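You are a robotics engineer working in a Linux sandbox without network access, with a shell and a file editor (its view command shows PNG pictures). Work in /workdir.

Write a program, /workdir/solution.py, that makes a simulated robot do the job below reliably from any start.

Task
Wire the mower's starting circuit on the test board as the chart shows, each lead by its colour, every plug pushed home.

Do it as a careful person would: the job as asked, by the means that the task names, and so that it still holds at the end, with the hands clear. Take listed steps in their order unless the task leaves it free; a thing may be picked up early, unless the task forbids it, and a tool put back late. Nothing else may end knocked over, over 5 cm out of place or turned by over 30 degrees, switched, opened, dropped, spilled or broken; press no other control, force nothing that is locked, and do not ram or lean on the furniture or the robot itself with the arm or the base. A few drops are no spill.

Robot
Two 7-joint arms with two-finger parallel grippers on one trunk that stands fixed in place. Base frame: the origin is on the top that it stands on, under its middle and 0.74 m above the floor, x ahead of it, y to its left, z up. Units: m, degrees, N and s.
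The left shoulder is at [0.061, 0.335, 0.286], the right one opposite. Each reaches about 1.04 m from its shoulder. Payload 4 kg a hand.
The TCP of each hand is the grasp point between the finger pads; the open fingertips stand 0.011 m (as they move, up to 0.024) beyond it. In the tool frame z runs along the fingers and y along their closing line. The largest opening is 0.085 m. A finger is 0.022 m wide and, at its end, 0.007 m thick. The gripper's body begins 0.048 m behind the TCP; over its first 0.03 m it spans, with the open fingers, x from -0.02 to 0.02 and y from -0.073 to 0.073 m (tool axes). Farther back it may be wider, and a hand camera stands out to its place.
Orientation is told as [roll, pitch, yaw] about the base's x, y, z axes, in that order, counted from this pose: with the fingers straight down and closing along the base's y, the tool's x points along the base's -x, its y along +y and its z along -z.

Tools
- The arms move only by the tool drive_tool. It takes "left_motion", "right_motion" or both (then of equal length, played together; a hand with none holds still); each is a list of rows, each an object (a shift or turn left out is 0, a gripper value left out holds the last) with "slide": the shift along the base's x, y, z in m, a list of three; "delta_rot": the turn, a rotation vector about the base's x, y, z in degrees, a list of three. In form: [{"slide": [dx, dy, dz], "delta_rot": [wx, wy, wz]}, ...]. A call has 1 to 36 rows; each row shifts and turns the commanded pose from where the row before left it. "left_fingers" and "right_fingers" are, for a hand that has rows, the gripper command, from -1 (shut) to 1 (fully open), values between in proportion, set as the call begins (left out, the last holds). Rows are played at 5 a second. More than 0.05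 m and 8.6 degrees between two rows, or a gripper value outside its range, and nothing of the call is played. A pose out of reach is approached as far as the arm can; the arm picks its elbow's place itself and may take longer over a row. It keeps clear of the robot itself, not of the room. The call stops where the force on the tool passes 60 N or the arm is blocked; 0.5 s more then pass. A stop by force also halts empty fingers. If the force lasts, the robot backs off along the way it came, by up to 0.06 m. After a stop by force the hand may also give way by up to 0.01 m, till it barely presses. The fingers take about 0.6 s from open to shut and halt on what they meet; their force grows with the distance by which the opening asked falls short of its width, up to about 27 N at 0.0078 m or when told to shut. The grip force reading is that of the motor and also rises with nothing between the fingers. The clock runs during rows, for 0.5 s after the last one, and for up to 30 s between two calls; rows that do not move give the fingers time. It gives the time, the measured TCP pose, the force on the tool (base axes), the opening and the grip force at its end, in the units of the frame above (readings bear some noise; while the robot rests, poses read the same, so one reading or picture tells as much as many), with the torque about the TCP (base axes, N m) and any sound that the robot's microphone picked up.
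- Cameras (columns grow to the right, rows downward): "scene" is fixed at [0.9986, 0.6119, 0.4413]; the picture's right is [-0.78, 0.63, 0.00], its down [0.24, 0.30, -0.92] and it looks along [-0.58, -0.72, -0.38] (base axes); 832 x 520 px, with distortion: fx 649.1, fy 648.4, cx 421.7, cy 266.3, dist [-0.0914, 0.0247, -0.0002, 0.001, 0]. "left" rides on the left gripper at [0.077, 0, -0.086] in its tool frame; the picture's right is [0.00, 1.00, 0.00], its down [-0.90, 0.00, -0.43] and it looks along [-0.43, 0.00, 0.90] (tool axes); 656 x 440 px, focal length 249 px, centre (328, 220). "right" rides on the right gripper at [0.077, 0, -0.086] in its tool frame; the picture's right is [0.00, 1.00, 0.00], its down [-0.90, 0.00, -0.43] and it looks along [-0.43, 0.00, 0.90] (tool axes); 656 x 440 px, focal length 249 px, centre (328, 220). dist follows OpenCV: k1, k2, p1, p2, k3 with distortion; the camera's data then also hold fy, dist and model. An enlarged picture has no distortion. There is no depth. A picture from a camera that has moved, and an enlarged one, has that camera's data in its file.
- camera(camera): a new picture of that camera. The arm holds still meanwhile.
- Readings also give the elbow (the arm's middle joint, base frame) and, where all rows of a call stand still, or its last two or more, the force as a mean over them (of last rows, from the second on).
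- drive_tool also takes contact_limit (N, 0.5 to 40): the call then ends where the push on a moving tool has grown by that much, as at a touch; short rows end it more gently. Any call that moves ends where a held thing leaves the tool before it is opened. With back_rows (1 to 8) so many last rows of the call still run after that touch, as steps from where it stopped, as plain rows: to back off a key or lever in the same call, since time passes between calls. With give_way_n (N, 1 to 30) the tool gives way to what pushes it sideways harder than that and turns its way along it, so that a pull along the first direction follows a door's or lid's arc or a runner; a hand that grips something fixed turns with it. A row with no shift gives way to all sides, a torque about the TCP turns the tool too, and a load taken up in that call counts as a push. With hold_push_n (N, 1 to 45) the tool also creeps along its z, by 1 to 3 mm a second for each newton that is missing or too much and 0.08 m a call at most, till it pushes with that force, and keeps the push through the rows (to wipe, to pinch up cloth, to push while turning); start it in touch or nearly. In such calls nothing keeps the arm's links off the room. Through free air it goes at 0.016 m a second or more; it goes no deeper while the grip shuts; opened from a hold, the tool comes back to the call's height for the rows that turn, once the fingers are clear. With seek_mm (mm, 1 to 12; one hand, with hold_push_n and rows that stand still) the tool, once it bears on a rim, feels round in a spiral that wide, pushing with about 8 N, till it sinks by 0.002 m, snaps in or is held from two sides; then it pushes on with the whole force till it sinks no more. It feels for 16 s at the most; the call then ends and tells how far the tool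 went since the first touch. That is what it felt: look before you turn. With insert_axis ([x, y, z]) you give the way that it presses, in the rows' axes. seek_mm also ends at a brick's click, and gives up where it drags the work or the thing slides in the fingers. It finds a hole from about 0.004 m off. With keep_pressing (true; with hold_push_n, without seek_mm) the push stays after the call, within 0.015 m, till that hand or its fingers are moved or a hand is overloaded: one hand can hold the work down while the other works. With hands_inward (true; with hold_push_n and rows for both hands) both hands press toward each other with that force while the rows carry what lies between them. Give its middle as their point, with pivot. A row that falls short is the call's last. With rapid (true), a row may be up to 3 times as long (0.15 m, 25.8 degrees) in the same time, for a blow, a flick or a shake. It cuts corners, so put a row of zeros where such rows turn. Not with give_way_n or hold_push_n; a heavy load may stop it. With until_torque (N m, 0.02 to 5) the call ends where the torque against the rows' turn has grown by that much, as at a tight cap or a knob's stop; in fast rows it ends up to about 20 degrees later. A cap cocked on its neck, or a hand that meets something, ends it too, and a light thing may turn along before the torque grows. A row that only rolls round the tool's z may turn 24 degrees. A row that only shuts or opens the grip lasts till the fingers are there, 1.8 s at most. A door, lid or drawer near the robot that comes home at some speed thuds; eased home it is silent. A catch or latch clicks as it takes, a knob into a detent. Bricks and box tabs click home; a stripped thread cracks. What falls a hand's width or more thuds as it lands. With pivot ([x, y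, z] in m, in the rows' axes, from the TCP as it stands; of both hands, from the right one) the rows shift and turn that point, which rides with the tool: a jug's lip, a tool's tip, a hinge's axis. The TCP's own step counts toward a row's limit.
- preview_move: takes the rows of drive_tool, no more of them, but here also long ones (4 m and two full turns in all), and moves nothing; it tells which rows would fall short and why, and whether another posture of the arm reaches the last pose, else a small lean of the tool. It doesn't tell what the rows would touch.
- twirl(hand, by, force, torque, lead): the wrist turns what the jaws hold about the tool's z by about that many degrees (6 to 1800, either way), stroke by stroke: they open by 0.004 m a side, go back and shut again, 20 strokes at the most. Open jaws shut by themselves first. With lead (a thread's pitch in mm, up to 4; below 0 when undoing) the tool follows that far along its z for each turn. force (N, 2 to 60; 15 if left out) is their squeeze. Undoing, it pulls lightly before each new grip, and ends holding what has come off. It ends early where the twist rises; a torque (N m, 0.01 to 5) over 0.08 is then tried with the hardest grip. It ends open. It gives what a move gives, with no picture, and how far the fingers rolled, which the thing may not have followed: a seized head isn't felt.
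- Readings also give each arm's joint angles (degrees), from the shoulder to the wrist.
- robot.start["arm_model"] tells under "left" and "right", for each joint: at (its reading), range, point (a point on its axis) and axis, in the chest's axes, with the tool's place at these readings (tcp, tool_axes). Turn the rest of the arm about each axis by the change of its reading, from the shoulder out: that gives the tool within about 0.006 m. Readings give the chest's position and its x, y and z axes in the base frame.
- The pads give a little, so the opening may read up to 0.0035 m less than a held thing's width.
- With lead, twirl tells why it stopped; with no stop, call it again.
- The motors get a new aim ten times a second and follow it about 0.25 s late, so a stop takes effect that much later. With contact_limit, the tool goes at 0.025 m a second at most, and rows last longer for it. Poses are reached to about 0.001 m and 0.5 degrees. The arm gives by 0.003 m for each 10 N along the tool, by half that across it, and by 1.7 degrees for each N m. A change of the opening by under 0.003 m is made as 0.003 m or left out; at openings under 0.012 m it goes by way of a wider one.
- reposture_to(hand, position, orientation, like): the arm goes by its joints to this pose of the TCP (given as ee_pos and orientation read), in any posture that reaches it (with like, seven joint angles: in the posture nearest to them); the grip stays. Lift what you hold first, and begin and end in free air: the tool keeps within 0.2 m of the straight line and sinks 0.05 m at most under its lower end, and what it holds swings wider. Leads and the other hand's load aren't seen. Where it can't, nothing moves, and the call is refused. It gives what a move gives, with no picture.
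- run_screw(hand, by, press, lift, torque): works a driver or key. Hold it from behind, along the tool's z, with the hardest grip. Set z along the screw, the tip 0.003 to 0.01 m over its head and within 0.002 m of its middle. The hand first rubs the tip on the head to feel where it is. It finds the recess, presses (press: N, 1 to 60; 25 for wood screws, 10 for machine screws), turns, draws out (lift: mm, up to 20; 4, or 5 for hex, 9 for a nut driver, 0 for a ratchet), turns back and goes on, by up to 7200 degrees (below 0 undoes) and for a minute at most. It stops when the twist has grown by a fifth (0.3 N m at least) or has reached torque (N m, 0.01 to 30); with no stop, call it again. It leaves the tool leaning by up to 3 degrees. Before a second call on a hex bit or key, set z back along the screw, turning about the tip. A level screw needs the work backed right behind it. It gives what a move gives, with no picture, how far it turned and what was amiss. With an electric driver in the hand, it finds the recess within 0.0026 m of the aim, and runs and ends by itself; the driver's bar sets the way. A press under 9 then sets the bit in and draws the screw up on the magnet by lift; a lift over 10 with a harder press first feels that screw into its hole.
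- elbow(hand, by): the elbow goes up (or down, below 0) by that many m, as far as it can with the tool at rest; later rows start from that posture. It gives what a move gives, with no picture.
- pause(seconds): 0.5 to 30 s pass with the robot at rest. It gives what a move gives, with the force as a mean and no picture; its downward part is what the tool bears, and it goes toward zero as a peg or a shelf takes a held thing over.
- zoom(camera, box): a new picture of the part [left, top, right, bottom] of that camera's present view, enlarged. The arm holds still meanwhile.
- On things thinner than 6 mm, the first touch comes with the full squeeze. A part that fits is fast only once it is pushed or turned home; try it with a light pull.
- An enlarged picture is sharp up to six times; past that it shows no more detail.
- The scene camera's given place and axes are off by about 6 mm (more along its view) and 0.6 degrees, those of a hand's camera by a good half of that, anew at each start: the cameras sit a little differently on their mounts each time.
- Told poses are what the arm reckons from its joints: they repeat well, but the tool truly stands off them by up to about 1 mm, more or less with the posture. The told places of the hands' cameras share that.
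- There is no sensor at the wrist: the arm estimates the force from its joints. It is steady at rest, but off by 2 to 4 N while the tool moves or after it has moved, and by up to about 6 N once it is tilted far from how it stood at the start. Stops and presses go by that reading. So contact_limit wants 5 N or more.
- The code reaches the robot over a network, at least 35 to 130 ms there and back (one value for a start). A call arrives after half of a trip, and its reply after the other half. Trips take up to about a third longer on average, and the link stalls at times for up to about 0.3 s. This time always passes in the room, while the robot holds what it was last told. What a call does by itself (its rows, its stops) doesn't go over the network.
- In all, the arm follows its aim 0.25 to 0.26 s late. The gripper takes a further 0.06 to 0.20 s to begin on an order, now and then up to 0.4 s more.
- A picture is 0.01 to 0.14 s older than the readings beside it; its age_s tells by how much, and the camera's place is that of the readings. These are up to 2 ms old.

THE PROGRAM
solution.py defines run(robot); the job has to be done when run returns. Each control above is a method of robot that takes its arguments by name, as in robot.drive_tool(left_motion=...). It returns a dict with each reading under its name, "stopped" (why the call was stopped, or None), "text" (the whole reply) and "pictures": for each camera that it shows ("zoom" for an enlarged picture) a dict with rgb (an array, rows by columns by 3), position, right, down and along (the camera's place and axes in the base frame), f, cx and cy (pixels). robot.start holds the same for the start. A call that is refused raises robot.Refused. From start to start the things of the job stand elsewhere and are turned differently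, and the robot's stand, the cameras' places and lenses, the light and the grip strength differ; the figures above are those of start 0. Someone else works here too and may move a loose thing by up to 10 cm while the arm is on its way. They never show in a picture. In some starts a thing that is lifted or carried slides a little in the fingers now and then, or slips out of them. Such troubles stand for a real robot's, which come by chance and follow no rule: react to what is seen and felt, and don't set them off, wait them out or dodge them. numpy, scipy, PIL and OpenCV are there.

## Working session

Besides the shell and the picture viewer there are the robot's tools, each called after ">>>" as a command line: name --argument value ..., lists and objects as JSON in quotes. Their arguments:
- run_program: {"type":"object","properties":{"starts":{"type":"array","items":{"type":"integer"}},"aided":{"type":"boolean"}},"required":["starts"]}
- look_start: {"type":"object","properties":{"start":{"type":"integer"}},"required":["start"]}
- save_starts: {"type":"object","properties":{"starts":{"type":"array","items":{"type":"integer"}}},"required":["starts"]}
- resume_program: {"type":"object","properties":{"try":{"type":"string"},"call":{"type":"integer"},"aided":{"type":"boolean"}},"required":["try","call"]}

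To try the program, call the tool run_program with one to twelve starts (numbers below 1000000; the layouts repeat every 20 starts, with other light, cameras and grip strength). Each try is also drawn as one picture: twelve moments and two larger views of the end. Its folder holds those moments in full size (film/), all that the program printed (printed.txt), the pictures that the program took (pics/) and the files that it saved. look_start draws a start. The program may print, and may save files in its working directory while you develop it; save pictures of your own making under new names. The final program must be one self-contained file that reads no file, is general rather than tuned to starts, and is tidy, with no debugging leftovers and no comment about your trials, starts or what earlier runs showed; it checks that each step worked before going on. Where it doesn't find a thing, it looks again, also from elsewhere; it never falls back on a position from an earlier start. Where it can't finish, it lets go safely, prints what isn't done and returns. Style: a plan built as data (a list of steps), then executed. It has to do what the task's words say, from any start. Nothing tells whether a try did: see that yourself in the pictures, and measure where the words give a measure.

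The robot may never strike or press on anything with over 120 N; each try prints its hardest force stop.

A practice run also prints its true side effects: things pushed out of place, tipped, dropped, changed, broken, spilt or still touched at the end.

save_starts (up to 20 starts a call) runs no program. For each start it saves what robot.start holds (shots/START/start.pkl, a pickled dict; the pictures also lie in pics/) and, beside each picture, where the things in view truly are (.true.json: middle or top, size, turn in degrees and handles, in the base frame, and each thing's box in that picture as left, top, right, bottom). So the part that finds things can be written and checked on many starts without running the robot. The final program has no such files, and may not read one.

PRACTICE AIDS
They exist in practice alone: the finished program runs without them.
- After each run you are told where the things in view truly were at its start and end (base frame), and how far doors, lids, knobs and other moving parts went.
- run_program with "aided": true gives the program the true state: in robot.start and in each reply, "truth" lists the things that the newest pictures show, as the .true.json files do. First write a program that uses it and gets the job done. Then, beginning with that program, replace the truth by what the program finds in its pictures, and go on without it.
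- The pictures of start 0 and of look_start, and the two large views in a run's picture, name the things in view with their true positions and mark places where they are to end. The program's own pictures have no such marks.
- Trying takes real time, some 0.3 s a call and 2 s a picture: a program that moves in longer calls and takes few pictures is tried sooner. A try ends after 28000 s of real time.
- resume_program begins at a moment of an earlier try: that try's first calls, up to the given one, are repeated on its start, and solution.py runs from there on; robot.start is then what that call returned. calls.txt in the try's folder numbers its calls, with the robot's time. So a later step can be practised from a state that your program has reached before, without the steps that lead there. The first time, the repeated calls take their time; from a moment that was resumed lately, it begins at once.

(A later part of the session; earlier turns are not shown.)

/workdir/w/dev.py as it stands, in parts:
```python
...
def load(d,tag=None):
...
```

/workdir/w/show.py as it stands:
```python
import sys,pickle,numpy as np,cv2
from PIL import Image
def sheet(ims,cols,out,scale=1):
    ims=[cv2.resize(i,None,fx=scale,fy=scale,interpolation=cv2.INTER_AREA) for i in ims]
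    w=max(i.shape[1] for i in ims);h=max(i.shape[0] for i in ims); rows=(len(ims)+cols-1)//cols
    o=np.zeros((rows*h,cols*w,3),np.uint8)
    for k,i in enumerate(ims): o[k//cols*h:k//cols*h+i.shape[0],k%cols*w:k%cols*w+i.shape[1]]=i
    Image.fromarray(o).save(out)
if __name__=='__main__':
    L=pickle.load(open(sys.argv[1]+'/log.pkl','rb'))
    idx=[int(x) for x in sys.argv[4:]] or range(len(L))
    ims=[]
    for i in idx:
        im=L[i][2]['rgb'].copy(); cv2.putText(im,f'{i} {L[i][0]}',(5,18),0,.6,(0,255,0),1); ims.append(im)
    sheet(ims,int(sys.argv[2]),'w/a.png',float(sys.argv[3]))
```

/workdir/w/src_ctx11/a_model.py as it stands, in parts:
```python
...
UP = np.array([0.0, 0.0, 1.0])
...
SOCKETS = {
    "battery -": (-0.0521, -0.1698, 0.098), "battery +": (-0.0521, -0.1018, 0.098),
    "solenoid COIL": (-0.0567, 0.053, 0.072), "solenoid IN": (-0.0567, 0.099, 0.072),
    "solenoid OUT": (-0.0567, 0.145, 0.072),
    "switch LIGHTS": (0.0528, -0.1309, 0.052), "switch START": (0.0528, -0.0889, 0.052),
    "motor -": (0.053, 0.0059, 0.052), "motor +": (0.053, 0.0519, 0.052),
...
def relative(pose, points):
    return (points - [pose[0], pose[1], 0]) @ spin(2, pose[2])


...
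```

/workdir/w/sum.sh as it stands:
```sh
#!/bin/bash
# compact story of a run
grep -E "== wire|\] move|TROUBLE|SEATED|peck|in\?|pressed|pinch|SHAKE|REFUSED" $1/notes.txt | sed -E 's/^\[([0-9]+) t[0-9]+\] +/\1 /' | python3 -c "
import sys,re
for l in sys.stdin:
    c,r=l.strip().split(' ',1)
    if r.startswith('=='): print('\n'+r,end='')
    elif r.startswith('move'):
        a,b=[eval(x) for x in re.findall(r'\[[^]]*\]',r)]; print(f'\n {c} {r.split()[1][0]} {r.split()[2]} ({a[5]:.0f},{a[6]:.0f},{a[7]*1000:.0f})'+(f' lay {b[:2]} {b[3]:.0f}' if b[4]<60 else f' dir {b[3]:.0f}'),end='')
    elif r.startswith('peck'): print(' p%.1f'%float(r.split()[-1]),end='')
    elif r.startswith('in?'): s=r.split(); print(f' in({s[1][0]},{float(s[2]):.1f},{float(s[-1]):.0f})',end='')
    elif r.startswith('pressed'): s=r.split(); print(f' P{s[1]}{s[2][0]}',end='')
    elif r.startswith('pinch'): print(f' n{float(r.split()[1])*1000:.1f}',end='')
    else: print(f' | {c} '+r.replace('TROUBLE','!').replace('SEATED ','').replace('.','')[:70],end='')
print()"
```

```bash
cd /workdir; for s in 606 707 711 714; do echo "##### $s"; w/sum.sh runs/040_start$s; done | cut -c1-330
```

```text
##### 606

== wire the yellow lead
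 98 r 4.1 (0,180,0) lay [0.294, -0.019] 30
 139 l 1.6 (30,180,0) dir 45 p1.0 P10- in(T,7.4,1) P22s n8.7 | 183 solenoid COIL [-1  0  0] | 223 ! no loose plug of it was found
 245 l 5.7 (-40,180,0) lay [0.393, -0.379] 61 | 255 ! its plug isn't where it was seen
 255 r 3.3 (30,180,0) lay [0.373, -0.439] 90
 299 r 1.9 (23,180,0) dir 30 p5.9 P10- in(T,9.6,0) P22s n8.7 | 338 switch START [-0  0  0] | 358 ! no way was found to handle its plug | 385 ! no way was found to handle its plug
 385 r 3.7 (48,0,0) lay [0.373, -0.659] 270
 415 r 3.1 (15,180,0) dir -45 p4.8 P10- in(T,8.8,1) P22s n8.7 | 451 SHAKE False stopped in row 5 (right hand): the force on the tool chang | 457 solenoid COIL [-1  0  0]
 481 r 5.3 (41,0,0) lay [0.363, -0.555] -61 | 490 SHAKE True None | 495 ! the fingers shut to 00000 m, which isn't a cord alone | 523 ! neither its plug nor its cord can be gripped | 523 ! it took too many attempts
== wire the red lead
 532 r 1.4 (23,180,0) dir 15 p5.5 P10- in(T,8.4,0) P22s n8.7 | 567 battery + [-0 -0  1]
 573 r 1.1 (30,180,0) dir 0 p7.5 in(T,7.8,0) P22s n8.7 | 607 solenoid IN [-1  0  0]
== wire the blue lead
 612 l 2.9 (15,180,0) dir 30 p4.5 P10- in(T,8.4,0) n6.8 P32s n8.0 | 661 solenoid OUT [-1  0  0]
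 667 l 2.8 (15,180,7) dir 60 p3.2 P10- in(T,9.3,2) n7.6 P32s n8.0 | 714 motor + [-0  0  0]
== wire the black lead
 723 r 1.6 (23,180,0) dir 30 p-0.3 p-0.2 p3.1 P10- p-0.3 p3.1 P10- | 779 SHAKE True None | 784 ! its plug slipped out of the fingers
 829 r 1.4 (30,180,0) dir -0 p4.1 P10- in(T,9.2,4) P22s n8.7 | 866 battery - [-0 -0  0] | 900 ! no way was found to handle its plug | 930 ! no loose plug of it was found
##### 707

== wire the yellow lead
 87 r 2.9 (15,180,0) dir -15 p7.4 in(T,7.4,1) n7.7 P32s n8.8 | 123 solenoid COIL [0 0 0]
 129 r 3.5 (-25,0,0) lay [0.393, -0.558] -25
 159 r 1.5 (15,180,0) dir 15 | 166 ! its plug lies askew
 166 r 0.7 (23,180,0) dir 0 p3.9 P10- in(T,8.2,0) P22s n9.2 | 201 switch START [-0 -0  0]
== wire the red lead
 209 r 1.5 (30,180,0) dir 15 p5.8 P10- in(T,5.5,1) P22s n9.2 | 248 battery + [-0  0  0]
 254 r 2.1 (30,180,0) dir -0 | 271 SHAKE True None | 276 ! the fingers shut to 00000 m, which isn't a plug alone
 282 r 1.6 (23,180,0) dir -15 p7.7 in(T,6.7,1) P22s n9.2 | 317 solenoid IN [0 0 0]
== wire the blue lead
 325 l 2.2 (0,0,0) lay [0.251, 0.021] 81
 369 l 2.6 (30,180,0) dir 30 p5.7 P10- in(T,8.8,0) P22s n9.2 | 406 solenoid OUT [0 0 0]
 412 l 2.9 (15,180,7) dir 60 | 418 ! its plug lies askew
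 418 l 2.6 (23,180,5) dir 60 | 430 SHAKE True None | 435 ! its plug slipped out of the fingers
 441 l 3.4 (15,180,7) dir 60 p3.3 P10- in(T,9.9,5) P22- n0.0 n8.0 | 489 SHAKE True None | 494 ! its plug isn't felt in motor +
 494 r 0.2 (45,180,0) dir 255 n8.3
 540 r 7 (-20,180,0) lay [0.312, -0.219] 26 | 551 ! its plug isn't where it was seen | 576 ! no loose plug of it was found
 576 l 1.4 (15,180,0) lay [0.331, -0.039] 45
 614 l 3.2 (37,180,0) dir 45 p4.6 P10- in(T,8.3,0) P22s n9.5 | 653 solenoid OUT [0 0 0]
 664 r 7 (-40,180,0) lay [0.172, -0.159] 115 | 675 ! its plug lies askew
 675 r 4.5 (-40,180,0) lay [0.272, -0.199] 53 | 681 ! its plug lies askew | 681 ! it took too many attempts
== wire the black lead
 690 r 1.6 (30,180,0) dir 30 p7.7 in(T,7.7,0) P22s n9.5 | 725 battery - [-0  0  0]
 731 r 1.5 (-20,180,0) lay [0.374, -0.819] -35
 759 r 0.5 (0,0,0) lay [0.374, -0.819] -35
 788 r 0.5 (0,0,0) lay [0.374, -0.819] -35
 810 r 2 (41,0,0) lay [0.373, -0.439] 90
 840 r 3 (23,180,0) dir -30 p7.2 in(T,7.2,0) P22s n9.5 | 876 motor - [ 0 -0  0]
 893 r 2.3 (37,180,0) dir 225 | 900 ! its plug isn't where it was seen | 921 ! neither its plug nor its cord can be gripped
 921 r 2.8 (48,0,0) lay [0.372, -0.199] 90
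 965 r 2.9 (37,180,0) dir 60 p7.4 in(T,7.4,0) P22s n7.7 | 1002 motor - [ 0 -0  1]
 1008 r 1.8 (23,180,0) dir 0 | 1015 ! its plug lies askew
 1015 r 1.6 (23,180,0) dir -15 p9.3 in(T,8.8,1) P22s n9.2 | 1048 battery - [-0  0  0]
 1080 l 5 (-20,180,0) lay [0.172, -0.159] 115 | 1090 ! its plug lies askew
 1090 l 3.7 (-40,180,0) lay [0.272, -0.199] 53
 1122 l 3.3 (0,180,0) lay [0.252, -0.179] 46
 1155 l 3.6 (-20,180,0) lay [0.212, -0.159] 74
 1177 l 2.2 (23,180,0) lay [0.331, -0.079] 30
 1207 l 2.3 (23,180,0) dir 30 p5.0 P10- in(T,8.3,1) P22s n9.2 | 1245 SHAKE False stopped in row 5 (left hand): the force on the tool change | 1248 solenoid OUT [-9 13 79]
 1266 r 0.3 (45,0,0) dir 345 n8.8 | 1312 ! no loose plug of it was found | 1348 ! no loose plug of it was found
##### 711

== wire the yellow lead
 90 r 2.4 (23,180,0) dir -30 p7.4 in(T,7.0,1) P22s n8.8 | 130 solenoid COIL [0 1 0]
 138 l 1.2 (23,180,0) dir 45 p5.1 P10- in(T,8.6,0) P22s n9.2 | 176 switch START [0 0 0]
== wire the red lead
 185 r 2.1 (30,180,0) dir 60 p7.4 in(T,7.3,1) P22s n9.2 | 222 battery + [0 0 0]
 228 l 1.9 (48,0,0) dir 0 p4.4 P10- in(T,8.2,0) P22s n8.8 | 271 solenoid IN [0 1 0]
== wire the blue lead
 276 r 2.3 (30,180,0) dir -60 p1.7 P10- in(T,7.3,0) P22s n9.2 | 320 motor + [0 1 0]
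 327 l 1.3 (15,180,0) dir 45 | 333 ! its plug lies askew
 333 l 0.5 (30,180,0) dir 45 | 359 SHAKE True None | 364 ! the left arm was held up on its way | 380 ! no loose plug of it was found
 400 r 1.2 (37,180,0) dir 120 | 432 SHAKE True None | 437 ! the right arm didn't get there
 460 l 4.4 (41,0,0) lay [0.569, -0.159] -84 | 470 SHAKE True None | 475 ! the fingers shut to 00000 m, which isn't a cord alone
 475 l 3.9 (48,0,0) lay [0.252, 0.34] 150
 535 r 2.8 (37,180,0) dir -15 | 543 ! its plug isn't where it was seen
 584 l 2.9 (41,0,0) dir 0 p4.7 P10- in(T,8.1,2) P22s n7.2 | 624 solenoid OUT [0 1 0] | 651 ! no loose plug of it was found | 678 ! no loose plug of it was found
 678 l 1.8 (37,180,0) lay [0.352, 0.3] 150 | 700 ! it took too many attempts
== wire the black lead
 710 r 2.8 (15,180,0) dir -105 p2.7 P10- in(T,7.7,2) P22s n9.2 | 748 battery - [0 0 0]
 754 r 2.8 (23,180,0) dir -30 p4.8 P10- in(T,7.9,0) P22s n8.8 | 791 motor - [0 1 0] | 838 ! no loose plug of it was found | 880 ! no loose plug of it was found
##### 714

== wire the yellow lead
 87 r 2.8 (0,0,0) lay [0.351, -0.179] 15
 119 l 2.5 (30,180,0) dir 45 | 130 ! its plug lies askew
 130 r 1.9 (15,180,0) dir -15 p4.2 P10- in(T,6.6,1) n7.2 P32s n8.1 | 180 solenoid COIL [0 1 0] | 200 ! no loose plug of it was found | 223 ! no way was found to handle its plug
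 223 r 3.1 (48,0,0) lay [0.372, -0.219] 90
 287 r 2.6 (15,180,0) dir -15 p6.8 in(T,6.5,1) n8.1 P32s n8.5 | 330 solenoid COIL [0 1 0]
 357 l 11.4 (48,0,0) lay [0.211, -0.264] -5
 401 r 5.1 (0,180,0) lay [0.356, -0.421] 56
 432 r 1.6 (15,180,0) dir 15 p6.8 in(T,6.8,0) P22s n9.2 | 466 switch START [0 0 0]
== wire the red lead
 473 r 1.6 (30,180,0) dir 15 p9.4 in(T,9.3,1) P22s n9.2 | 509 battery + [0 0 0]
 515 r 1.2 (30,180,0) dir -0 p-0.7 p4.4 P10- in(T,6.7,1) P22s n9.2 | 558 solenoid IN [1 1 0]
== wire the blue lead
 583 r 1.9 (0,0,0) lay [0.331, -0.179] 0
 617 l 2.7 (15,180,0) lay [0.251, 0.061] -236
 654 l 3.8 (30,180,0) dir 30 p4.9 P10- in(T,9.0,0) P22s n9.2 | 690 solenoid OUT [1 1 0]
 703 l 2.8 (-40,180,0) lay [0.251, -0.179] 61
 732 l 2.8 (-20,180,0) lay [0.211, -0.159] 74
 762 l 2.6 (-20,180,0) lay [0.292, -0.199] 49
 784 r 3 (41,0,0) lay [0.372, -0.439] 90
 817 r 3.6 (15,180,0) dir -45 p-0.9 p2.2 P10- in(T,7.3,0) P22s n9.2 | 859 motor + [1 0 0] | 877 ! neither its plug nor its cord can be gripped | 894 ! no way was found to handle its plug
 894 r 4.4 (48,0,0) lay [0.372, -0.199] 450 | 903 SHAKE True None | 908 ! its plug slipped out of the fingers
 908 r 0.2 (60,180,0) dir 285 n9.2 | 917 ! it took too many attempts
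== wire the black lead
 922 r 1.6 (30,180,0) dir 30 | 941 SHAKE True None | 946 ! the right arm was held up on its way
 951 r 2 (30,180,0) dir 30 p6.9 in(T,7.4,11) p5.2 P10- in(T,9.2,0) P22s n9.2 | 993 battery - [0 0 0]
 999 r 1 (30,180,0) dir 0 p6.5 in(T,7.0,0) P22s n9.2 | 1037 motor - [1 0 0] | 1110 ! no way was found to handle its plug | 1167 ! neither its plug nor its cord can be gripped | 1223 ! no way was found to handle its plug
```

```bash
cd /workdir; for s in 715 716 717 705 709 718; do echo "##### $s"; w/sum.sh runs/040_start$s; done | cut -c1-300
```

```text
##### 715

== wire the yellow lead
 103 r 3 (15,180,0) dir -15 p6.9 in(T,6.4,1) n11.3 P32s n8.7 | 140 solenoid COIL [-0  0  0]
 152 l 1.1 (15,180,0) dir 60 p5.6 P10- in(T,9.1,1) P22s n9.3 | 193 switch START [ 0 -0  0]
== wire the red lead
 202 r 4.4 (-25,0,0) lay [0.273, -0.659] 25
 233 r 1.5 (23,180,0) dir 30 p5.4 P10- in(T,7.0,1) P22s n8.7 | 269 battery + [ 0 -0  0]
 276 r 1.3 (41,0,0) dir 0 p0.9 P10- p0.2 P10- p-9.4 p-2.8 p-1.4 p-8.5 p-12.7 p-2.5 p-3.7 p-0.2 p3.9 P10- in(T,6.0,6) n0.0 n8.1 | 392 SHAKE True None | 397 ! its plug isn't felt in solenoid IN
 397 r 0.1 (45,0,0) dir 15 n8.4 | 423 ! no loose plug of it was found | 442 ! no loose plug of it was found
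 442 r 3.2 (48,0,0) lay [0.373, -0.319] 90
 470 r 5.1 (23,180,0) dir -15 | 476 ! its plug isn't where it was seen
 490 r 5.2 (-40,180,0) lay [0.233, -0.059] 118 | 498 ! its plug lies askew
 498 r 4.6 (-40,180,0) lay [0.253, -0.039] 113 | 504 ! its plug lies askew
 504 r 4.8 (-25,0,0) lay [0.253, -0.059] 114 | 512 ! its plug lies askew
 512 r 4.4 (-25,0,0) lay [0.253, -0.059] 114 | 534 ! it took too many attempts
== wire the blue lead
 541 l 2.5 (15,180,0) dir 45 p2.8 P10- in(T,7.1,1) P22s n9.3 | 582 solenoid OUT [-0  0  0]
 589 l 2.6 (15,180,7) dir 45 | 595 ! its plug lies askew
 595 r 1.7 (15,180,0) dir -45 p8.0 in(T,7.4,0) P22s n9.3 | 636 motor + [ 0 -0  0]
== wire the black lead
 643 r 1.6 (30,180,0) dir 30 p1.9 P10- in(T,8.8,0) P22s n9.3 | 681 battery - [-0 -0  0]
 687 r 0.8 (23,180,0) dir 15 p7.6 in(T,7.6,0) P22s n9.3 | 724 motor - [ 0 -0  0]
 785 l 2.9 (23,180,0) dir 15 p4.0 P10- in(T,6.9,0) n7.5 P32s n8.1 | 831 solenoid IN [-0  0  0]
 846 r 6 (-40,180,0) lay [0.373, -0.119] 40
 879 l 2.9 (23,180,0) dir 45 | 891 ! its plug lies askew
 891 l 1.5 (23,180,0) dir 60 p4.9 P10- in(T,9.1,0) P22s n9.3 | 930 battery + [ 0 -0  0]
 942 r 0.4 (45,180,0) dir 370
 989 r 1.5 (30,180,0) dir 25
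 1028 r 0.7 (60,0,0) dir 280
##### 716

== wire the yellow lead
 96 r 2.7 (15,180,0) dir -30 p6.5 in(T,6.0,1) P22s n8.9 | 131 solenoid COIL [0 0 0]
 137 l 1 (23,180,0) dir 60 p6.4 in(T,6.7,2) P22s n8.9 | 178 switch START [1 0 0]
== wire the red lead
 186 r 1.8 (30,180,0) dir 15 p-1.6 p5.8 P10- in(T,7.0,1) P22s n8.9 | 228 battery + [0 0 0]
 235 r 2.6 (15,180,0) dir 60 p5.6 P10- in(T,6.5,0) P22s n7.7 | 277 solenoid IN [0 0 1]
== wire the blue lead
 284 r 3.3 (15,180,0) dir -45 p3.8 P10- in(T,8.3,0) P22s n8.9 | 323 motor + [1 0 0]
 329 l 0.9 (15,180,0) dir 45 | 359 SHAKE True None | 364 ! the left arm didn't get there | 385 ! no loose plug of it was found | 403 ! no loose plug of it was found
 403 r 3 (48,0,0) lay [0.332, -0.119] 330 | 421 SHAKE True None | 426 ! the right arm was held up on its way | 479 ! neither its plug nor its cord can be gripped
 501 r 5.1 (15,180,7) lay [0.292, 0.081] 60 | 508 ! its plug isn't where it was seen | 553 ! no loose plug of it was found | 597 ! no loose plug of it was found
 619 r 3.6 (23,180,5) lay [0.312, -0.079] -234 | 626 ! its plug isn't where it was seen
##### 717

== wire the yellow lead
 99 r 3.3 (0,180,0) lay [0.271, -0.049] 15
 132 r 2.2 (23,180,0) dir 0 p6.0 P10- in(T,7.8,0) P22s n8.8 | 169 solenoid COIL [1 0 0]
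 175 r 4.8 (48,0,0) dir 270 | 191 REFUSED reposture_to reposture_to was refused: it found no way there;  | 199 SHAKE True None | 204 ! reposture_to was refused: it found no way there; nothing moved
 214 r 4.8 (48,0,0) dir 255 | 233 REFUSED reposture_to reposture_to was refused: it found no way there;  | 241 SHAKE True None | 246 ! reposture_to was refused: it found no way there; nothing moved
 251 r 5.3 (48,0,0) dir 255 | 266 REFUSED reposture_to reposture_to was refused: it found no way there;  | 274 SHAKE True None | 279 ! reposture_to was refused: it found no way there; nothing moved
 287 l 5.5 (0,180,0) lay [0.372, -0.249] 64
 325 r 3.2 (15,180,0) dir 45 | 332 ! its plug lies askew
 332 r 1.6 (23,180,0) dir 15 p9.3 in(T,9.0,0) P22s n9.2 | 367 switch START [ 1 -0  0]
== wire the red lead
 374 r 1.7 (30,180,0) dir 15 p4.8 P10- in(T,6.7,2) P22s n9.2 | 415 battery + [ 1 -0  0]
 422 r 3 (30,180,0) dir 0 p-4.4 p-4.2 p-4.3 p-4.2 p2.0 P10- | 478 SHAKE True None | 483 ! its plug slipped out of the fingers | 504 ! no loose plug of it was found | 526 ! no loose plug of it was found
 526 r 2.8 (30,180,0) lay [0.372, -0.369] 90
 605 r 14.5 (0,0,0) lay [0.146, -0.736] -96 | 626 SHAKE True None | 631 ! the right arm didn't get there | 691 ! neither its plug nor its cord can be gripped
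 697 r 4.5 (-20,180,0) lay [0.133, -0.789] -87 | 704 ! its plug isn't where it was seen
##### 705

== wire the yellow lead
 94 r 2.7 (0,0,0) lay [0.373, -0.619] -90
 126 r 2.7 (15,180,0) lay [0.074, -0.82] -180
 167 r 1.9 (30,180,0) dir 45 p3.6 P10- in(T,9.2,0) P22s n8.0 | 202 switch START [-0  0  0]
 209 r 2.6 (15,180,0) dir -120 p5.4 P10- in(T,6.9,0) P22s n8.0 | 248 solenoid COIL [-0  0  0]
== wire the red lead
 258 r 1.9 (30,180,0) dir 15 p7.8 in(T,7.7,1) P22s n9.6 | 295 battery + [-0  0  1]
 301 r 2.5 (15,180,0) dir -30 p5.0 P10- in(T,7.0,0) P22s n9.9 | 336 solenoid IN [-0  0  1]
== wire the blue lead
 344 r 2.6 (-40,180,0) lay [0.312, -0.139] 0
 385 l 2.5 (23,180,0) lay [0.072, -0.22] -146
 426 l 1.5 (23,180,0) dir 30 p6.7 in(T,6.4,0) P22s n9.1 | 462 solenoid OUT [-0  0  0] | 484 ! no loose plug of it was found | 512 ! no loose plug of it was found
 512 l 2 (30,180,0) lay [0.132, -0.1] 150 | 534 SHAKE True None | 536 ! the left arm was held up on its way
 576 l 2.8 (15,180,0) dir 45 p5.5 P10- in(T,10.0,0) P22s n9.1 | 616 SHAKE False stopped in row 5 (left hand): the force on the tool change | 619 solenoid OUT [-0  0  1]
 628 l 3.5 (-40,180,0) lay [0.292, -0.199] 49
 664 l 3.4 (-40,180,0) lay [0.252, -0.179] 46
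 701 l 3.7 (0,0,0) lay [0.312, -0.219] 26
 727 l 1.9 (23,180,0) lay [0.212, -0.079] 30
 790 l 1.5 (23,180,0) dir 45 p2.9 P10- in(T,8.2,1) P22s n9.1 | 833 solenoid OUT [-0  0  0] | 833 ! it took too many attempts
== wire the black lead
 841 r 1.9 (23,180,0) dir 15 p7.6 in(T,8.2,1) P22s n7.7 | 878 battery - [-0  0  0]
 885 r 0.6 (23,180,0) dir 0 p6.1 in(T,5.9,1) P22s n9.1 | 922 motor - [-0  0  0]
 961 l 5.9 (0,180,0) lay [0.192, -0.159] 109
 997 l 4.3 (30,180,4) dir 75 p5.9 P10- in(T,10.2,0) n7.7 P32- n7.2 P42- | 1048 motor + [0 0 6]
 1048 r 1 (60,180,0) dir 345 n11.5 n5.1 P32s n9.6
##### 709

== wire the yellow lead
 86 l 3.2 (30,180,0) dir 45 p5.3 P10- in(T,8.4,1) P22s n9.1 | 129 solenoid COIL [-0  0  0]
 142 r 3.7 (-40,180,0) lay [0.393, -0.399] 41
 177 r 3 (15,180,0) dir 30 | 184 ! its plug lies askew
 184 r 0.6 (23,180,0) dir 30 p7.5 in(T,7.5,0) P22s n8.8 | 218 switch START [ 0 -0  0]
== wire the red lead
 225 r 2 (30,180,0) dir 30 p8.3 in(T,8.1,0) P22s n9.1 | 260 battery + [-0  0  0]
 266 r 1 (30,180,0) dir -0 p6.5 in(T,6.2,0) P22s n9.1 | 300 solenoid IN [-0  0  0]
== wire the blue lead
 309 r 2.1 (-25,0,0) lay [0.292, -0.039] 119
 339 l 2.6 (30,180,0) dir 60 p5.9 P10- in(T,9.5,0) P22s n9.1 | 381 SHAKE False stopped in row 4 (left hand): the force on the tool change | 384 solenoid OUT [-0  0  1]
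 407 l 6.1 (-20,180,0) lay [0.206, -0.203] 41
 442 r 0.1 (45,0,0) dir 0 n9.1
 462 l 1.9 (23,180,0) dir 30 p5.2 P10- in(T,7.6,0) P22s n8.8 | 504 SHAKE False stopped in row 5 (left hand): the force on the tool change | 507 solenoid OUT [-0  0  1]
 513 l 3.6 (37,180,0) dir 75 | 527 REFUSED reposture_to reposture_to was refused: it found no way there;  | 534 SHAKE True None | 539 ! reposture_to was refused: it found no way there; nothing moved
 545 l 4.3 (15,180,7) dir 60 p4.5 P10- in(T,7.6,2) n7.7 P32- n7.3 P42- | 595 motor + [0 1 6]
 595 r 0.1 (60,0,0) dir 300 n11.5 n7.7 P32s n6.6
== wire the black lead
 625 r 1.6 (15,180,0) dir 15 p5.9 P10- in(T,7.7,0) P22s n14.7 | 660 battery - [-0  0  0]
 666 r 0.7 (23,180,0) dir 0 p6.8 in(T,7.0,0) P22s n9.1 | 699 motor - [0 0 0]
##### 718

== wire the yellow lead
 98 r 2.8 (23,180,0) dir -30 p7.9 in(T,7.6,1) P22s n8.6 | 132 solenoid COIL [-0  0  0]
 147 l 1.2 (15,180,0) dir 60 p4.7 P10- in(T,8.9,0) P22s n8.6 | 187 switch START [ 0 -0  0]
== wire the red lead
 195 r 2 (23,180,0) dir 30 p4.0 P10- in(T,8.2,0) P22s n8.6 | 230 battery + [0 0 0]
 236 r 1.8 (23,180,0) dir 0 p4.6 P10- in(T,6.9,1) P22s n8.6 | 274 solenoid IN [0 0 0]
== wire the blue lead
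 281 l 2.6 (30,180,0) dir 0 p4.5 P10- in(T,8.0,0) P22s n8.6 | 325 solenoid OUT [0 0 0]
 331 l 2.2 (37,180,0) dir 75 p-2.7 p-16.2 p-15.8 p-16.2 p-16.0 p-15.9 p-15.8 p-15.8 p-15.8 p-16.4 p-16.0 p-16.3 p-15.7 p-15.9 | 453 SHAKE True None | 458 ! the hole of motor + wasn't found
 465 l 4.4 (15,180,7) dir 60 | 471 ! its plug isn't where it was seen
 477 l 3.1 (-25,0,0) lay [0.272, -0.099] 53 | 484 ! its plug lies askew
 484 l 3 (23,180,5) dir 60 p-3.5 p1.2 P10- p-2.5 p2.1 P10- in(T,6.7,1) n7.6 P32- n7.2 P42s n7.9 | 560 motor + [0 0 0]
== wire the black lead
 568 r 1.8 (15,180,0) dir 15 p7.5 in(T,7.5,0) P22s n9.7 | 602 battery - [-0  0  0]
 608 r 0.9 (23,180,0) dir 0 p6.5 in(T,6.3,0) P22s n9.4 | 643 motor - [0 0 1]
 654 r 0.2 (60,0,0) dir 340
 684 r 0.2 (60,0,0) dir 370
 726 r 0.7 (45,0,0) dir 370
 765 r 0.2 (60,0,0) dir 340
 794 r 0.2 (60,0,0) dir 370
```

```bash
cd /workdir; cat w/mv.sh; echo; w/mv.sh runs/040_start711 333 352 230; echo; w/mv.sh runs/040_start716 338 352 230; echo; w/mv.sh runs/040_start714 930 938 230; grep -E "^\[(333|329) .*move" runs/040_start71[16]/notes.txt
```

```text
#!/bin/bash
awk -v a=$2 -v b=$3 '$1>=a && $1<=b' $1/moves.txt | sed -E 's/q\[[^]]*\]//; s/\{?"(left|right) joints allow[^]]*\]//; s/ t[0-9.]+ / /; s/stopped( in row [0-9]+)? \([a-z]+ hand\)://; s/; the commanded pose[^{,]*//; s/, as far along.*call//' | cut -c1-${4:-170}

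334 repos left [0.6035, -0.0041, 0.4081] [-41.7, -24.5, 44.3] F[0.7, -0.6, 1.4] op 0.022 0.0  [-0.  0. -0. -0.  0.  0.  0.]  
335 repos left [0.6025, 0.0292, 0.4105] [-40.0, -29.4, 38.2] F[-2.4, -1.2, 0.2] op 0.022 0.0  [ 3. -0.  4. -0. -2. -0.  2.]  
336 repos left [0.5171, 0.1442, 0.0987] [-0.1, -14.2, 20.8] F[-1.3, -2.0, 2.3] op 0.022 0.1  [ 2. -0.  3. -0. -3. -0.  3.]  
338 drive left [0.5294, 0.1123, 0.0988] [0.2, -14.0, 20.2] F[-0.8, 0.5, 0.7] op 0.022 0.1    }
340 drive left [0.5297, 0.1119, 0.0493] [-0.2, -14.1, 20.4] F[-0.8, -1.6, 1.2] op 0.022 0.2    }
341 drive left [0.5293, 0.1119, 0.0322] [-0.1, -14.0, 20.9] F[-0.9, -1.2, 1.6] op 0.022 0.0    }
342 drive left [0.5293, 0.1119, 0.0331] [-0.1, -14.0, 20.9] F[-0.8, -0.7, 2.3] op 0.0115 36.6    }
343 drive left [0.5302, 0.1116, 0.0723] [-0.1, -14.1, 20.9] F[-0.6, -0.1, 0.1] op 0.0115 37.1    }
345 repos left [0.5269, 0.1102, 0.165] [-0.1, -3.4, 23.9] F[-0.1, 1.0, 1.1] op 0.0115 36.5  [ 2. -0.  3.  0. -2. -0.  1.]  
346 repos left [0.4985, 0.0995, 0.1918] [0.2, 6.8, 27.6] F[-0.9, 0.8, -7.4] op 0.0115 36.5  [ 1. -0.  2.  0. -2.  0.  2.]  
347 repos left [0.4696, 0.0903, 0.1897] [-0.1, 17.0, 30.8] F[3.0, -0.8, -8.5] op 0.0115 36.9  [-1.  0. -1. -0. -0.  1. -0.]  
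348 repos left [0.4431, 0.0831, 0.1856] [0.2, 26.9, 34.8] F[6.3, 2.6, -14.7] op 0.0115 36.8  [ 1. -0.  2. -0. -2.  1.  1.]  
349 repos left [0.4126, 0.0692, 0.191] [-0.5, 37.3, 37.1] F[-0.8, -1.8, 2.5] op 0.0 29.7  [ 1.  0.  3.  1. -2.  1.  2.]  the held thing left the tool{'heard': 'thud, thud', 'stopped (left hand)': 'the held thing left the tool; the
350 drive left [0.4125, 0.0698, 0.21] [-0.5, 37.2, 37.1] F[0.0, -2.4, 1.0] op 0.0 29.4    }
351 repos left [0.4389, 0.0798, 0.1906] [-0.2, 28.3, 34.7] F[-1.9, -0.8, 1.7] op 0.0 29.4  [ 1.  0.  2. -0. -1.  0.  1.]  
352 repos left [0.4686, 0.089, 0.1918] [0.1, 17.7, 30.9] F[-2.0, -2.1, 1.6] op 0.0 29.6  [-0. -0. -0.  0.  0. -0. -0.]  

338 drive left [0.3419, -0.1917, 0.0928] [-0.1, -11.2, 3.4] F[-0.8, 0.4, 1.2] op 0.0221 0.0    }
340 drive left [0.3438, -0.1903, 0.0446] [-0.2, -11.2, 3.4] F[-1.7, 0.3, 0.1] op 0.0221 0.1    }
341 drive left [0.3429, -0.1898, 0.0276] [0.1, -11.5, 3.3] F[-1.6, -1.2, 1.0] op 0.0221 0.1    }
342 drive left [0.343, -0.1896, 0.0276] [0.2, -11.5, 3.3] F[-1.7, -0.1, 1.4] op 0.0115 45.3    }
343 drive left [0.3426, -0.1904, 0.0684] [0.1, -11.5, 3.3] F[-2.1, -0.3, -0.3] op 0.0115 44.4    }
345 repos left [0.3406, -0.1933, 0.1587] [0.0, 0.7, 9.2] F[-1.4, -0.5, -0.5] op 0.0115 44.4  [ 0.  0.  0. -0. -1.  0.  0.]  
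346 repos left [0.3095, -0.2037, 0.1888] [0.2, 12.8, 15.3] F[-0.7, 0.0, -5.3] op 0.0115 44.6  [-1.  0. -1. -0.  0.  0. -0.]  
347 repos left [0.2783, -0.2134, 0.188] [0.1, 25.2, 21.4] F[2.4, 1.9, -8.2] op 0.0115 44.9  [-1.  0. -3. -0.  1. -0. -1.]  
348 repos left [0.2496, -0.2206, 0.1825] [0.2, 37.0, 27.7] F[6.8, 4.0, -14.7] op 0.0115 44.6  [ 1. -0.  2. -0. -2.  1.  1.]  
349 repos left [0.2258, -0.2253, 0.174] [0.3, 48.0, 33.8] F[14.2, 6.9, -21.2] op 0.0115 45.0  [ 2. -0.  2.  1. -4.  2.  2.]  
350 drive left [0.2325, -0.211, 0.1772] [1.0, 44.1, 32.7] F[6.8, 2.9, -12.3] op 0.0115 44.8    the arm was blocked, 'stops so far': 1, 'stopped in row 1 (left hand)': 'the arm was blocked; the commanded pose is now the measured on
351 repos left [0.2481, -0.2218, 0.1847] [0.3, 37.6, 27.5] F[4.2, 2.8, -10.9] op 0.0115 44.4  [ 1. -0.  2.  0. -2.  1.  1.]  {'stops so far': 1}
352 repos left [0.2775, -0.2145, 0.1918] [-0.3, 25.9, 21.0] F[-1.1, 0.2, -0.8] op 0.0115 45.0  [ 0.  0.  1.  0. -0.  0. -0.]  {'stops so far': 1}

930 drive right [0.352, -0.7578, 0.0429] [0.5, -30.2, -1.0] F[-2.1, -0.2, 0.5] op 0.022 0.1    }
931 drive right [0.3523, -0.7572, 0.0273] [-0.3, -30.1, -0.6] F[-1.8, 0.0, -0.4] op 0.022 0.0    }
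932 drive right [0.3523, -0.7572, 0.0272] [-0.3, -30.1, -0.6] F[-1.8, 0.0, -0.4] op 0.012 30.5    }
933 drive right [0.3522, -0.758, 0.0679] [-0.3, -30.1, -0.6] F[-0.7, 0.2, -3.7] op 0.012 30.6    }
935 repos right [0.362, -0.7565, 0.1013] [-0.1, -27.1, 2.3] F[-1.4, -0.5, -0.2] op 0.0 24.5  [  6.  -6.   3.  -8.  20.  11. -22.]  the held thing left the tool{'stopped (right hand)': 'the held thing left the tool; the commanded p
936 drive right [0.3615, -0.7564, 0.1205] [0.0, -27.1, 2.2] F[-0.8, -0.7, -1.3] op 0.0 24.5    }
937 repos right [0.3516, -0.7577, 0.067] [-0.1, -30.0, -0.5] F[-1.1, 2.1, 0.6] op 0.0 24.2  [-1. -0. -1.  0.  0. -1. -0.]  
938 drive right [0.3521, -0.758, 0.0424] [-0.1, -30.0, -1.0] F[-1.5, -0.7, 0.4] op 0.0 24.2    }
runs/040_start711/notes.txt:[333 t609] move left 0.5 [0.535, 0.114, 0.01, 21.0, 16.0, 30.0, 180.0, 0.0] [0.356, 0.045, 0.094, 45.0, 90.0, 30.0, 180.0, 0.0]
runs/040_start716/notes.txt:[329 t553] move left 0.9 [0.349, -0.191, 0.006, 3.0, 4.0, 15.0, 180.0, 0.0] [0.156, -0.254, 0.094, 45.0, 90.0, 15.0, 180.0, 0.0]
```

```bash
cd /workdir; cat w/dev.py
```

```text
import sys,glob,pickle,time,os; sys.path.insert(0,'/workdir/w')
exec(''.join(open(f).read() for f in sorted(glob.glob('/workdir/src/*.py'))))
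def note(*a): print(*[_fmt(x) for x in a])
from show import sheet
def load(d,tag=None):
    out=[]
    with open(d+'/log.pkl','rb') as f:
        while True:
            try: e=pickle.load(f)
            except EOFError: break
            if tag and tag not in e['tag']: continue
            e['picture']['rgb']=cv2.imdecode(e['picture']['rgb'],1); out.append(e)
    return out
def viewof(e,mount=None):
    v=View(e['picture'],(e['mount'] if e['mount'] is not None else np.zeros(6)) if mount is None else mount)
    if e['pose'] is not None:
        b=hand_balls(e['opening']); b[:,:3]=carried(*e['pose'],b[:,:3]); v.cover_with(b)
    return v
def lab(e,im=None):
    im=e['picture']['rgb'].copy() if im is None else im
    cv2.putText(im,f"{e['call']} {e['hand'][0]} {e['tag'][:34]}",(5,20),0,.7,(0,255,0),2); return im
def draw(im,v,m,u,col=(0,255,0),r=20):
    for p in PlugImage(v,'red',Plug(0,m,u)).edges(m[None],u[None])[0][0]: cv2.circle(im,(int((p[0]-.5)*16),int((p[1]-.5)*16)),r,col,-1,cv2.LINE_AA,4)
if __name__=='__main__':
    # dev.py run cols scale [tag | call numbers]
    L=load(sys.argv[1]); a=sys.argv[4:]
    if a and a[0].isdigit(): L=[e for e in L if str(e['call']) in a]
    elif a: L=[e for e in L if any(x in e['tag'] for x in a)]
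    sheet([lab(e) for e in L],int(sys.argv[2]),'/workdir/w/a.png',float(sys.argv[3]))
```

```bash
cd /workdir; cat > w/truth.py <<'EOF'
import sys,pickle,numpy as np
exec(open('/workdir/src/a_model.py').read())
def entries(d):
    with open(d+'/log.pkl','rb') as f:
        while True:
            try: yield pickle.load(f)
            except EOFError: return
d,col=sys.argv[1],sys.argv[2]
last=[]
for e in entries(d):
    if e['board'] is None or not e['truth']: continue
    T=[(relative(e['board'],np.array(t['centre'])),t['yaw']-90,t.get('tilt')) for t in e['truth'] if t['name']==col+' plug']
    if e['tag'].split('/')[0] in('measure','sight_hole'): continue
    for p,y,t in T:
        if not any(np.linalg.norm(p-q)<0.006 for q in last[-3:]):
            last.append(p); s=min(SOCKETS,key=lambda n:np.linalg.norm(p-SOCKETS[n]))
            print(f"{e['call']}:", s.split()[1]+s[0] if np.linalg.norm(p-SOCKETS[s]-UP*.011)<.004 else f"({p[0]*1000:.0f},{p[1]*1000:.0f},{p[2]*1000:.0f}) y{y:.0f} t{t}",end='; ')
print()
EOF
for a in "606 yellow" "606 black" "714 yellow" "714 blue" "705 blue" "707 blue" "711 blue" "716 blue" "715 red" "717 red" "717 yellow" "709 blue" "707 black"; do set -- $a; echo "## $a"; python3 w/truth.py runs/040_start$1 $2; done
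```

```text
## 606 yellow
15: (163,388,6) y10 t90; 15: (155,435,6) y10 t90; 127: (-150,236,7) y-118 t87; 127: (85,482,7) y27 t85; 183: (-221,203,6) y-180 t90; 183: COILs; 287: (9,-141,18) y-94 t90; 287: (158,60,6) y-258 t90; 338: STARTs; 411: (128,99,6) y-81 t90; 411: (157,-159,6) y-53 t90; 457: (117,83,9) y-245 t71; 457: COILs; 607: (159,-11,6) y-240 t90; 
## 606 black
15: (129,-289,6) y-2 t90; 15: (132,-242,6) y-2 t90; 786: (123,-296,6) y-11 t90; 786: (-53,-171,118) y36 t3; 866: -b; 866: (-61,-129,104) y-59 t90; 
## 714 yellow
14: (150,375,6) y22 t90; 14: (133,420,6) y22 t90; 116: (-29,293,6) y8 t88; 116: (118,320,8) y-18 t77; 180: (-93,227,9) y-152 t71; 180: COILs; 248: (27,98,18) y-92 t90; 248: (163,284,6) y-92 t90; 330: (18,92,18) y-238 t90; 330: COILs; 384: (3,350,6) y-107 t90; 429: (180,127,6) y61 t90; 466: STARTs; 466: COILs; 
## 714 blue
14: (-10,335,6) y16 t89; 14: (-24,381,6) y16 t90; 116: (45,371,6) y53 t90; 116: (-1,408,6) y53 t90; 429: (176,175,6) y61 t88; 429: (21,215,15) y79 t61; 612: (123,321,8) y-1 t79; 612: (-38,245,6) y-129 t90; 649: (68,420,7) y-107 t83; 649: (38,563,6) y-234 t90; 690: (-75,265,7) y-103 t87; 690: OUTs; 730: (4,257,6) y-144 t90; 758: (-17,284,6) y-131 t90; 812: (121,-59,7) y-76 t86; 812: (178,21,6) y-10 t90; 859: +m; 919: (71,56,58) y28 t90; 920: (118,-56,7) y-254 t94; 
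## 705 blue
10: (21,253,6) y2 t90; 10: (20,301,6) y2 t90; 42: (14,248,6) y2 t90; 42: (12,296,6) y2 t90; 122: (9,217,6) y-9 t90; 122: (11,287,6) y-4 t90; 374: (-88,247,6) y-102 t90; 374: (105,360,7) y-14 t84; 415: (-139,273,6) y-123 t90; 462: (-233,190,6) y-168 t90; 462: OUTs; 542: (-222,185,6) y-148 t90; 542: (57,276,6) y-246 t90; 626: (-38,284,6) y-134 t90; 626: OUTs; 662: (31,241,6) y-159 t90; 698: (41,315,6) y-148 t90; 753: (-224,287,6) y-122 t90; 753: (-6,422,6) y85 t90; 833: (-197,296,6) y-198 t90; 833: OUTs; 992: (-22,345,6) y-256 t90; 1048: (53,52,69) y-21 t0; 1080: +m; 1080: OUTs; 
## 707 blue
14: (13,241,6) y6 t90; 14: (9,289,6) y6 t90; 357: (42,523,6) y76 t90; 357: (52,314,6) y-67 t90; 406: OUTs; 406: (13,299,8) y48 t80; 439: (9,289,7) y43 t83; 520: (49,44,60) y10 t78; 521: OUTs; 602: (121,462,6) y34 t90; 602: (-19,293,6) y-10 t90; 653: (-21,228,13) y-114 t62; 656: OUTs; 1120: (37,257,6) y-129 t90; 1152: (21,262,6) y-124 t90; 1203: (114,423,6) y32 t90; 1203: (15,289,6) y-3 t90; 1248: (-65,158,162) y-244 t43; 1248: (-30,257,6) y-112 t90; 1254: (144,53,-734) y67 t90; 1254: (340,233,-734) y-135 t90; 
## 711 blue
15: (158,259,6) y-12 t90; 15: (168,306,6) y-12 t90; 40: (163,262,6) y-12 t90; 40: (173,309,6) y-12 t90; 320: (127,215,9) y-144 t74; 320: +m; 366: (148,181,6) y-52 t90; 439: (4,108,21) y-144 t102; 502: (-82,461,6) y-93 t90; 502: (-162,441,6) y-31 t90; 624: OUTs; 624: (-174,322,6) y-153 t90; 707: (-64,406,7) y-13 t84; 707: (38,415,6) y-229 t90; 
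## 716 blue
16: (149,218,6) y10 t90; 16: (140,265,6) y10 t90; 178: (133,267,6) y6 t90; 323: (142,209,7) y-179 t86; 323: +m; 366: (146,194,8) y-164 t79; 429: (111,201,11) y-105 t68; 429: (192,68,6) y56 t90; 
## 715 red
17: (20,-284,6) y1 t90; 17: (19,-236,6) y1 t90; 229: (49,-294,6) y9 t90; 229: (63,-260,6) y4 t90; 269: +b; 409: (-68,58,78) y59 t90; 467: (124,-166,9) y-112 t71; 467: (157,77,6) y-238 t90; 538: (37,342,9) y-34 t71; 538: (111,160,23) y8 t22; 582: (3,347,7) y-116 t95; 582: (106,170,21) y64 t36; 831: INs; 831: (123,183,7) y-245 t87; 877: (109,280,9) y45 t72; 930: +b; 932: INs; 
## 717 red
16: (39,-393,6) y29 t90; 16: (12,-346,6) y29 t89; 415: +b; 486: (-91,107,18) y-266 t90; 551: (161,83,9) y69 t71; 551: (22,-111,21) y3 t75; 633: (81,-63,56) y51 t73; 633: (-18,-44,27) y-9 t65; 
## 717 yellow
16: (157,326,6) y-8 t90; 16: (163,373,6) y-8 t90; 52: (160,320,6) y-8 t90; 52: (167,367,6) y-8 t90; 128: (-100,294,6) y-54 t90; 128: (62,402,7) y-12 t85; 169: (-110,266,6) y-208 t89; 169: COILs; 283: (-116,271,7) y-221 t86; 322: (166,205,9) y-124 t75; 367: STARTs; 367: COILs; 
## 709 blue
12: (151,154,6) y4 t90; 12: (148,202,6) y4 t90; 335: (78,463,6) y-242 t90; 335: (74,291,6) y-2 t90; 384: OUTs; 384: (-108,196,19) y30 t45; 389: (74,426,9) y89 t72; 389: (81,336,6) y0 t90; 432: (37,338,8) y75 t78; 432: (87,326,6) y36 t90; 507: (-38,217,21) y-208 t32; 507: OUTs; 511: (16,280,6) y-215 t90; 595: (53,53,69) y-73 t2; 622: +m; 622: OUTs; 
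## 707 black
14: (169,-338,6) y31 t90; 14: (145,-297,6) y31 t90; 267: (146,-336,6) y21 t90; 280: (145,-342,6) y19 t90; 725: -b; 725: (82,-236,7) y-222 t83; 757: (44,-261,6) y-229 t90; 786: (57,-248,6) y-222 t90; 787: -b; 835: (157,57,6) y-237 t90; 835: (147,-95,6) y-244 t90; 847: (145,48,6) y-235 t90; 876: (118,28,9) y-260 t72; 876: -m; 946: (177,107,6) y-17 t90; 946: (157,302,6) y-88 t90; 1002: (182,97,9) y-127 t100; 1002: -m; 1048: -b; 
```

```bash
cd /workdir; w/mv.sh runs/040_start707 1240 1254 200; echo; w/mv.sh runs/040_start709 378 388 200; echo; w/mv.sh runs/040_start606 448 460 200; python3 w/dev.py runs/040_start707 3 1 1203 1204 1245 1246 1247 1248 1249 1254
```

```text
1240 drive left [0.1688, -0.3461, 0.115] [0.0, 66.5, 30.0] F[-0.8, 1.2, 3.5] op 0.0216 0.0    }
1241 drive left [0.1687, -0.3455, 0.1185] [-0.1, 67.0, 30.0] F[-1.2, 0.9, 3.5] op 0.0216 0.1    }
1242 drive left [0.1688, -0.347, 0.1189] [-0.2, 67.4, 29.8] F[-0.4, 1.0, 3.5] op 0.0216 0.1    }
1243 drive left [0.1693, -0.3469, 0.1196] [-0.3, 67.3, 29.7] F[-0.2, 0.7, 3.8] op 0.0092 0.1    }
1244 drive left [0.1689, -0.3469, 0.1191] [-0.2, 67.3, 29.8] F[-0.5, 1.4, 2.8] op 0.0219 0.0    }
1245 drive left [0.1751, -0.3411, 0.1227] [0.9, 66.9, 30.6] F[-2.9, -0.1, 1.1] op 0.0219 0.0    the force on the tool changed by as much as was asked, as far along as the tool got , 'stopped in row 5 
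1246 drive left [0.1753, -0.3409, 0.1832] [0.8, 67.0, 30.5] F[-0.4, 2.5, 2.1] op 0.0224 0.2    , 'heard': 'pop'}
1247 drive left [0.1753, -0.341, 0.1832] [0.8, 67.0, 30.6] F[-0.4, 2.3, 2.1] op 0.0224 0.0    }
1249 repos left [0.4799, -0.1207, 0.2329] [27.3, 45.9, 89.2] F[-0.4, 1.2, 4.3] op 0.0224 0.1  [ 1. -0.  2.  0. -2.  0.  1.]  {'heard': 'thud'}
1250 repos left [0.5997, 0.2252, 0.2824] [28.1, 21.8, 136.2] F[-0.4, 0.4, 1.4] op 0.0224 0.1  [ 1. -0.  1. -0. -1.  0.  0.]  {'heard': 'thud, thud'}
1251 repos left [0.488, 0.5566, 0.341] [17.1, 3.7, -171.1] F[0.1, 0.6, 1.2] op 0.0224 0.1  [-0.  0. -1. -0.  0.  0. -0.]  
1252 repos left [0.2046, 0.7266, 0.4104] [0.1, 0.1, -110.3] F[-0.4, 1.7, 2.9] op 0.0224 0.0  [-1.  0. -2.  0.  1.  0. -1.]  
1253 repos right [0.2961, -0.5356, 0.3005] [-20.8, -24.5, -147.0] F[-0.8, 0.0, -0.7] op 0.0224 0.0  [ 1. -0.  1.  0. -0. -0.  0.]  

378 drive left [0.1643, -0.3434, 0.1205] [0.3, 61.1, 59.7] F[0.5, -1.8, -3.4] op 0.0224 0.1    }
379 drive left [0.1626, -0.3435, 0.1215] [1.1, 61.0, 60.5] F[0.6, -2.0, -2.0] op 0.0091 0.7    }
380 drive left [0.1633, -0.3435, 0.121] [1.0, 60.9, 60.4] F[1.6, -2.1, -3.4] op 0.022 0.0    }
381 drive left [0.1667, -0.3377, 0.126] [1.0, 60.6, 60.7] F[0.6, -2.7, -5.6] op 0.022 0.0    the force on the tool changed by as much as was asked, as far along as the tool got , 'stopped in row 4 (le
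382 drive left [0.1657, -0.3386, 0.1869] [1.2, 61.0, 60.9] F[-0.7, -0.7, -4.0] op 0.022 0.0    }
383 drive left [0.1657, -0.3386, 0.1869] [1.2, 61.1, 60.9] F[-0.7, -0.6, -3.6] op 0.022 0.1    }
385 repos left [0.217, -0.3401, 0.2633] [0.3, 64.4, 61.9] F[-0.6, -0.7, 0.7] op 0.022 0.1  [ 1. -0.  1.  0. -1.  0.  1.]  {'heard': 'pop'}
386 repos left [0.2097, -0.2373, 0.2815] [15.3, 43.8, 74.2] F[0.0, -1.7, 0.4] op 0.022 0.1  [-1. -0. -2. -0.  1. -1. -1.]  
387 repos left [0.2793, -0.1129, 0.3027] [7.5, 19.5, 87.4] F[-1.7, -0.7, -0.8] op 0.022 0.1  [ 1. -0.  2.  0. -1.  0.  1.]  
388 repos left [0.2865, -0.0649, 0.2822] [0.0, 10.1, 89.9] F[-0.7, -0.7, 0.9] op 0.022 0.0  [-2.  0. -2. -0.  1. -0. -1.]  {'heard': 'thud'}

448 drive right [0.1687, -0.4579, 0.1173] [-0.5, 76.0, -45.7] F[-1.4, -1.8, 3.1] op 0.0224 0.1    }
449 drive right [0.1688, -0.4582, 0.1169] [-0.6, 76.0, -46.1] F[-0.8, -3.1, 3.4] op 0.0087 0.1    }
450 drive right [0.1688, -0.4583, 0.1168] [-0.6, 76.0, -46.1] F[-1.0, -3.1, 3.6] op 0.022 0.0    }
451 drive right [0.1776, -0.4686, 0.1248] [-0.6, 75.9, -46.0] F[-1.1, -3.3, 1.5] op 0.022 0.0    the force on the tool changed by as much as was asked, as far along as the tool got , 'stopped in row 5
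452 drive right [0.1776, -0.4674, 0.2255] [-0.7, 75.9, -46.2] F[1.0, -2.2, -0.1] op 0.022 0.2    }
453 drive right [0.1612, -0.4526, 0.243] [-0.2, 0.2, -45.5] F[-0.7, -1.4, 1.1] op 0.022 0.0    }
454 drive right [0.1613, -0.4526, 0.2429] [-0.2, 0.3, -45.4] F[-0.8, -1.5, 1.1] op 0.0851 0.0    }
455 drive right [0.1607, -0.4525, 0.3022] [-0.2, 0.3, -45.4] F[-1.0, -0.9, -1.5] op 0.0851 0.0    }
456 drive right [0.1607, -0.4527, 0.303] [-0.3, 0.3, -45.4] F[0.1, -1.2, -1.8] op 0.022 0.1    }
458 repos right [0.2383, -0.5032, 0.3144] [-0.8, 8.9, -94.1] F[-1.7, 0.0, 0.8] op 0.0217 0.0  [-1. -1.  0.  0. -0. -1.  1.]  
459 repos right [0.3195, -0.5578, 0.3006] [-10.4, 2.6, -144.5] F[-2.4, 0.0, 0.2] op 0.0217 0.0  [-0.  2. -2. -0.  1.  1. -2.]  
460 repos right [0.3994, -0.6059, 0.2913] [-0.8, -9.1, 165.8] F[-1.5, -1.6, 1.3] op 0.0217 0.2  [-1.  0. -1.  0.  1.  0. -1.]  
```

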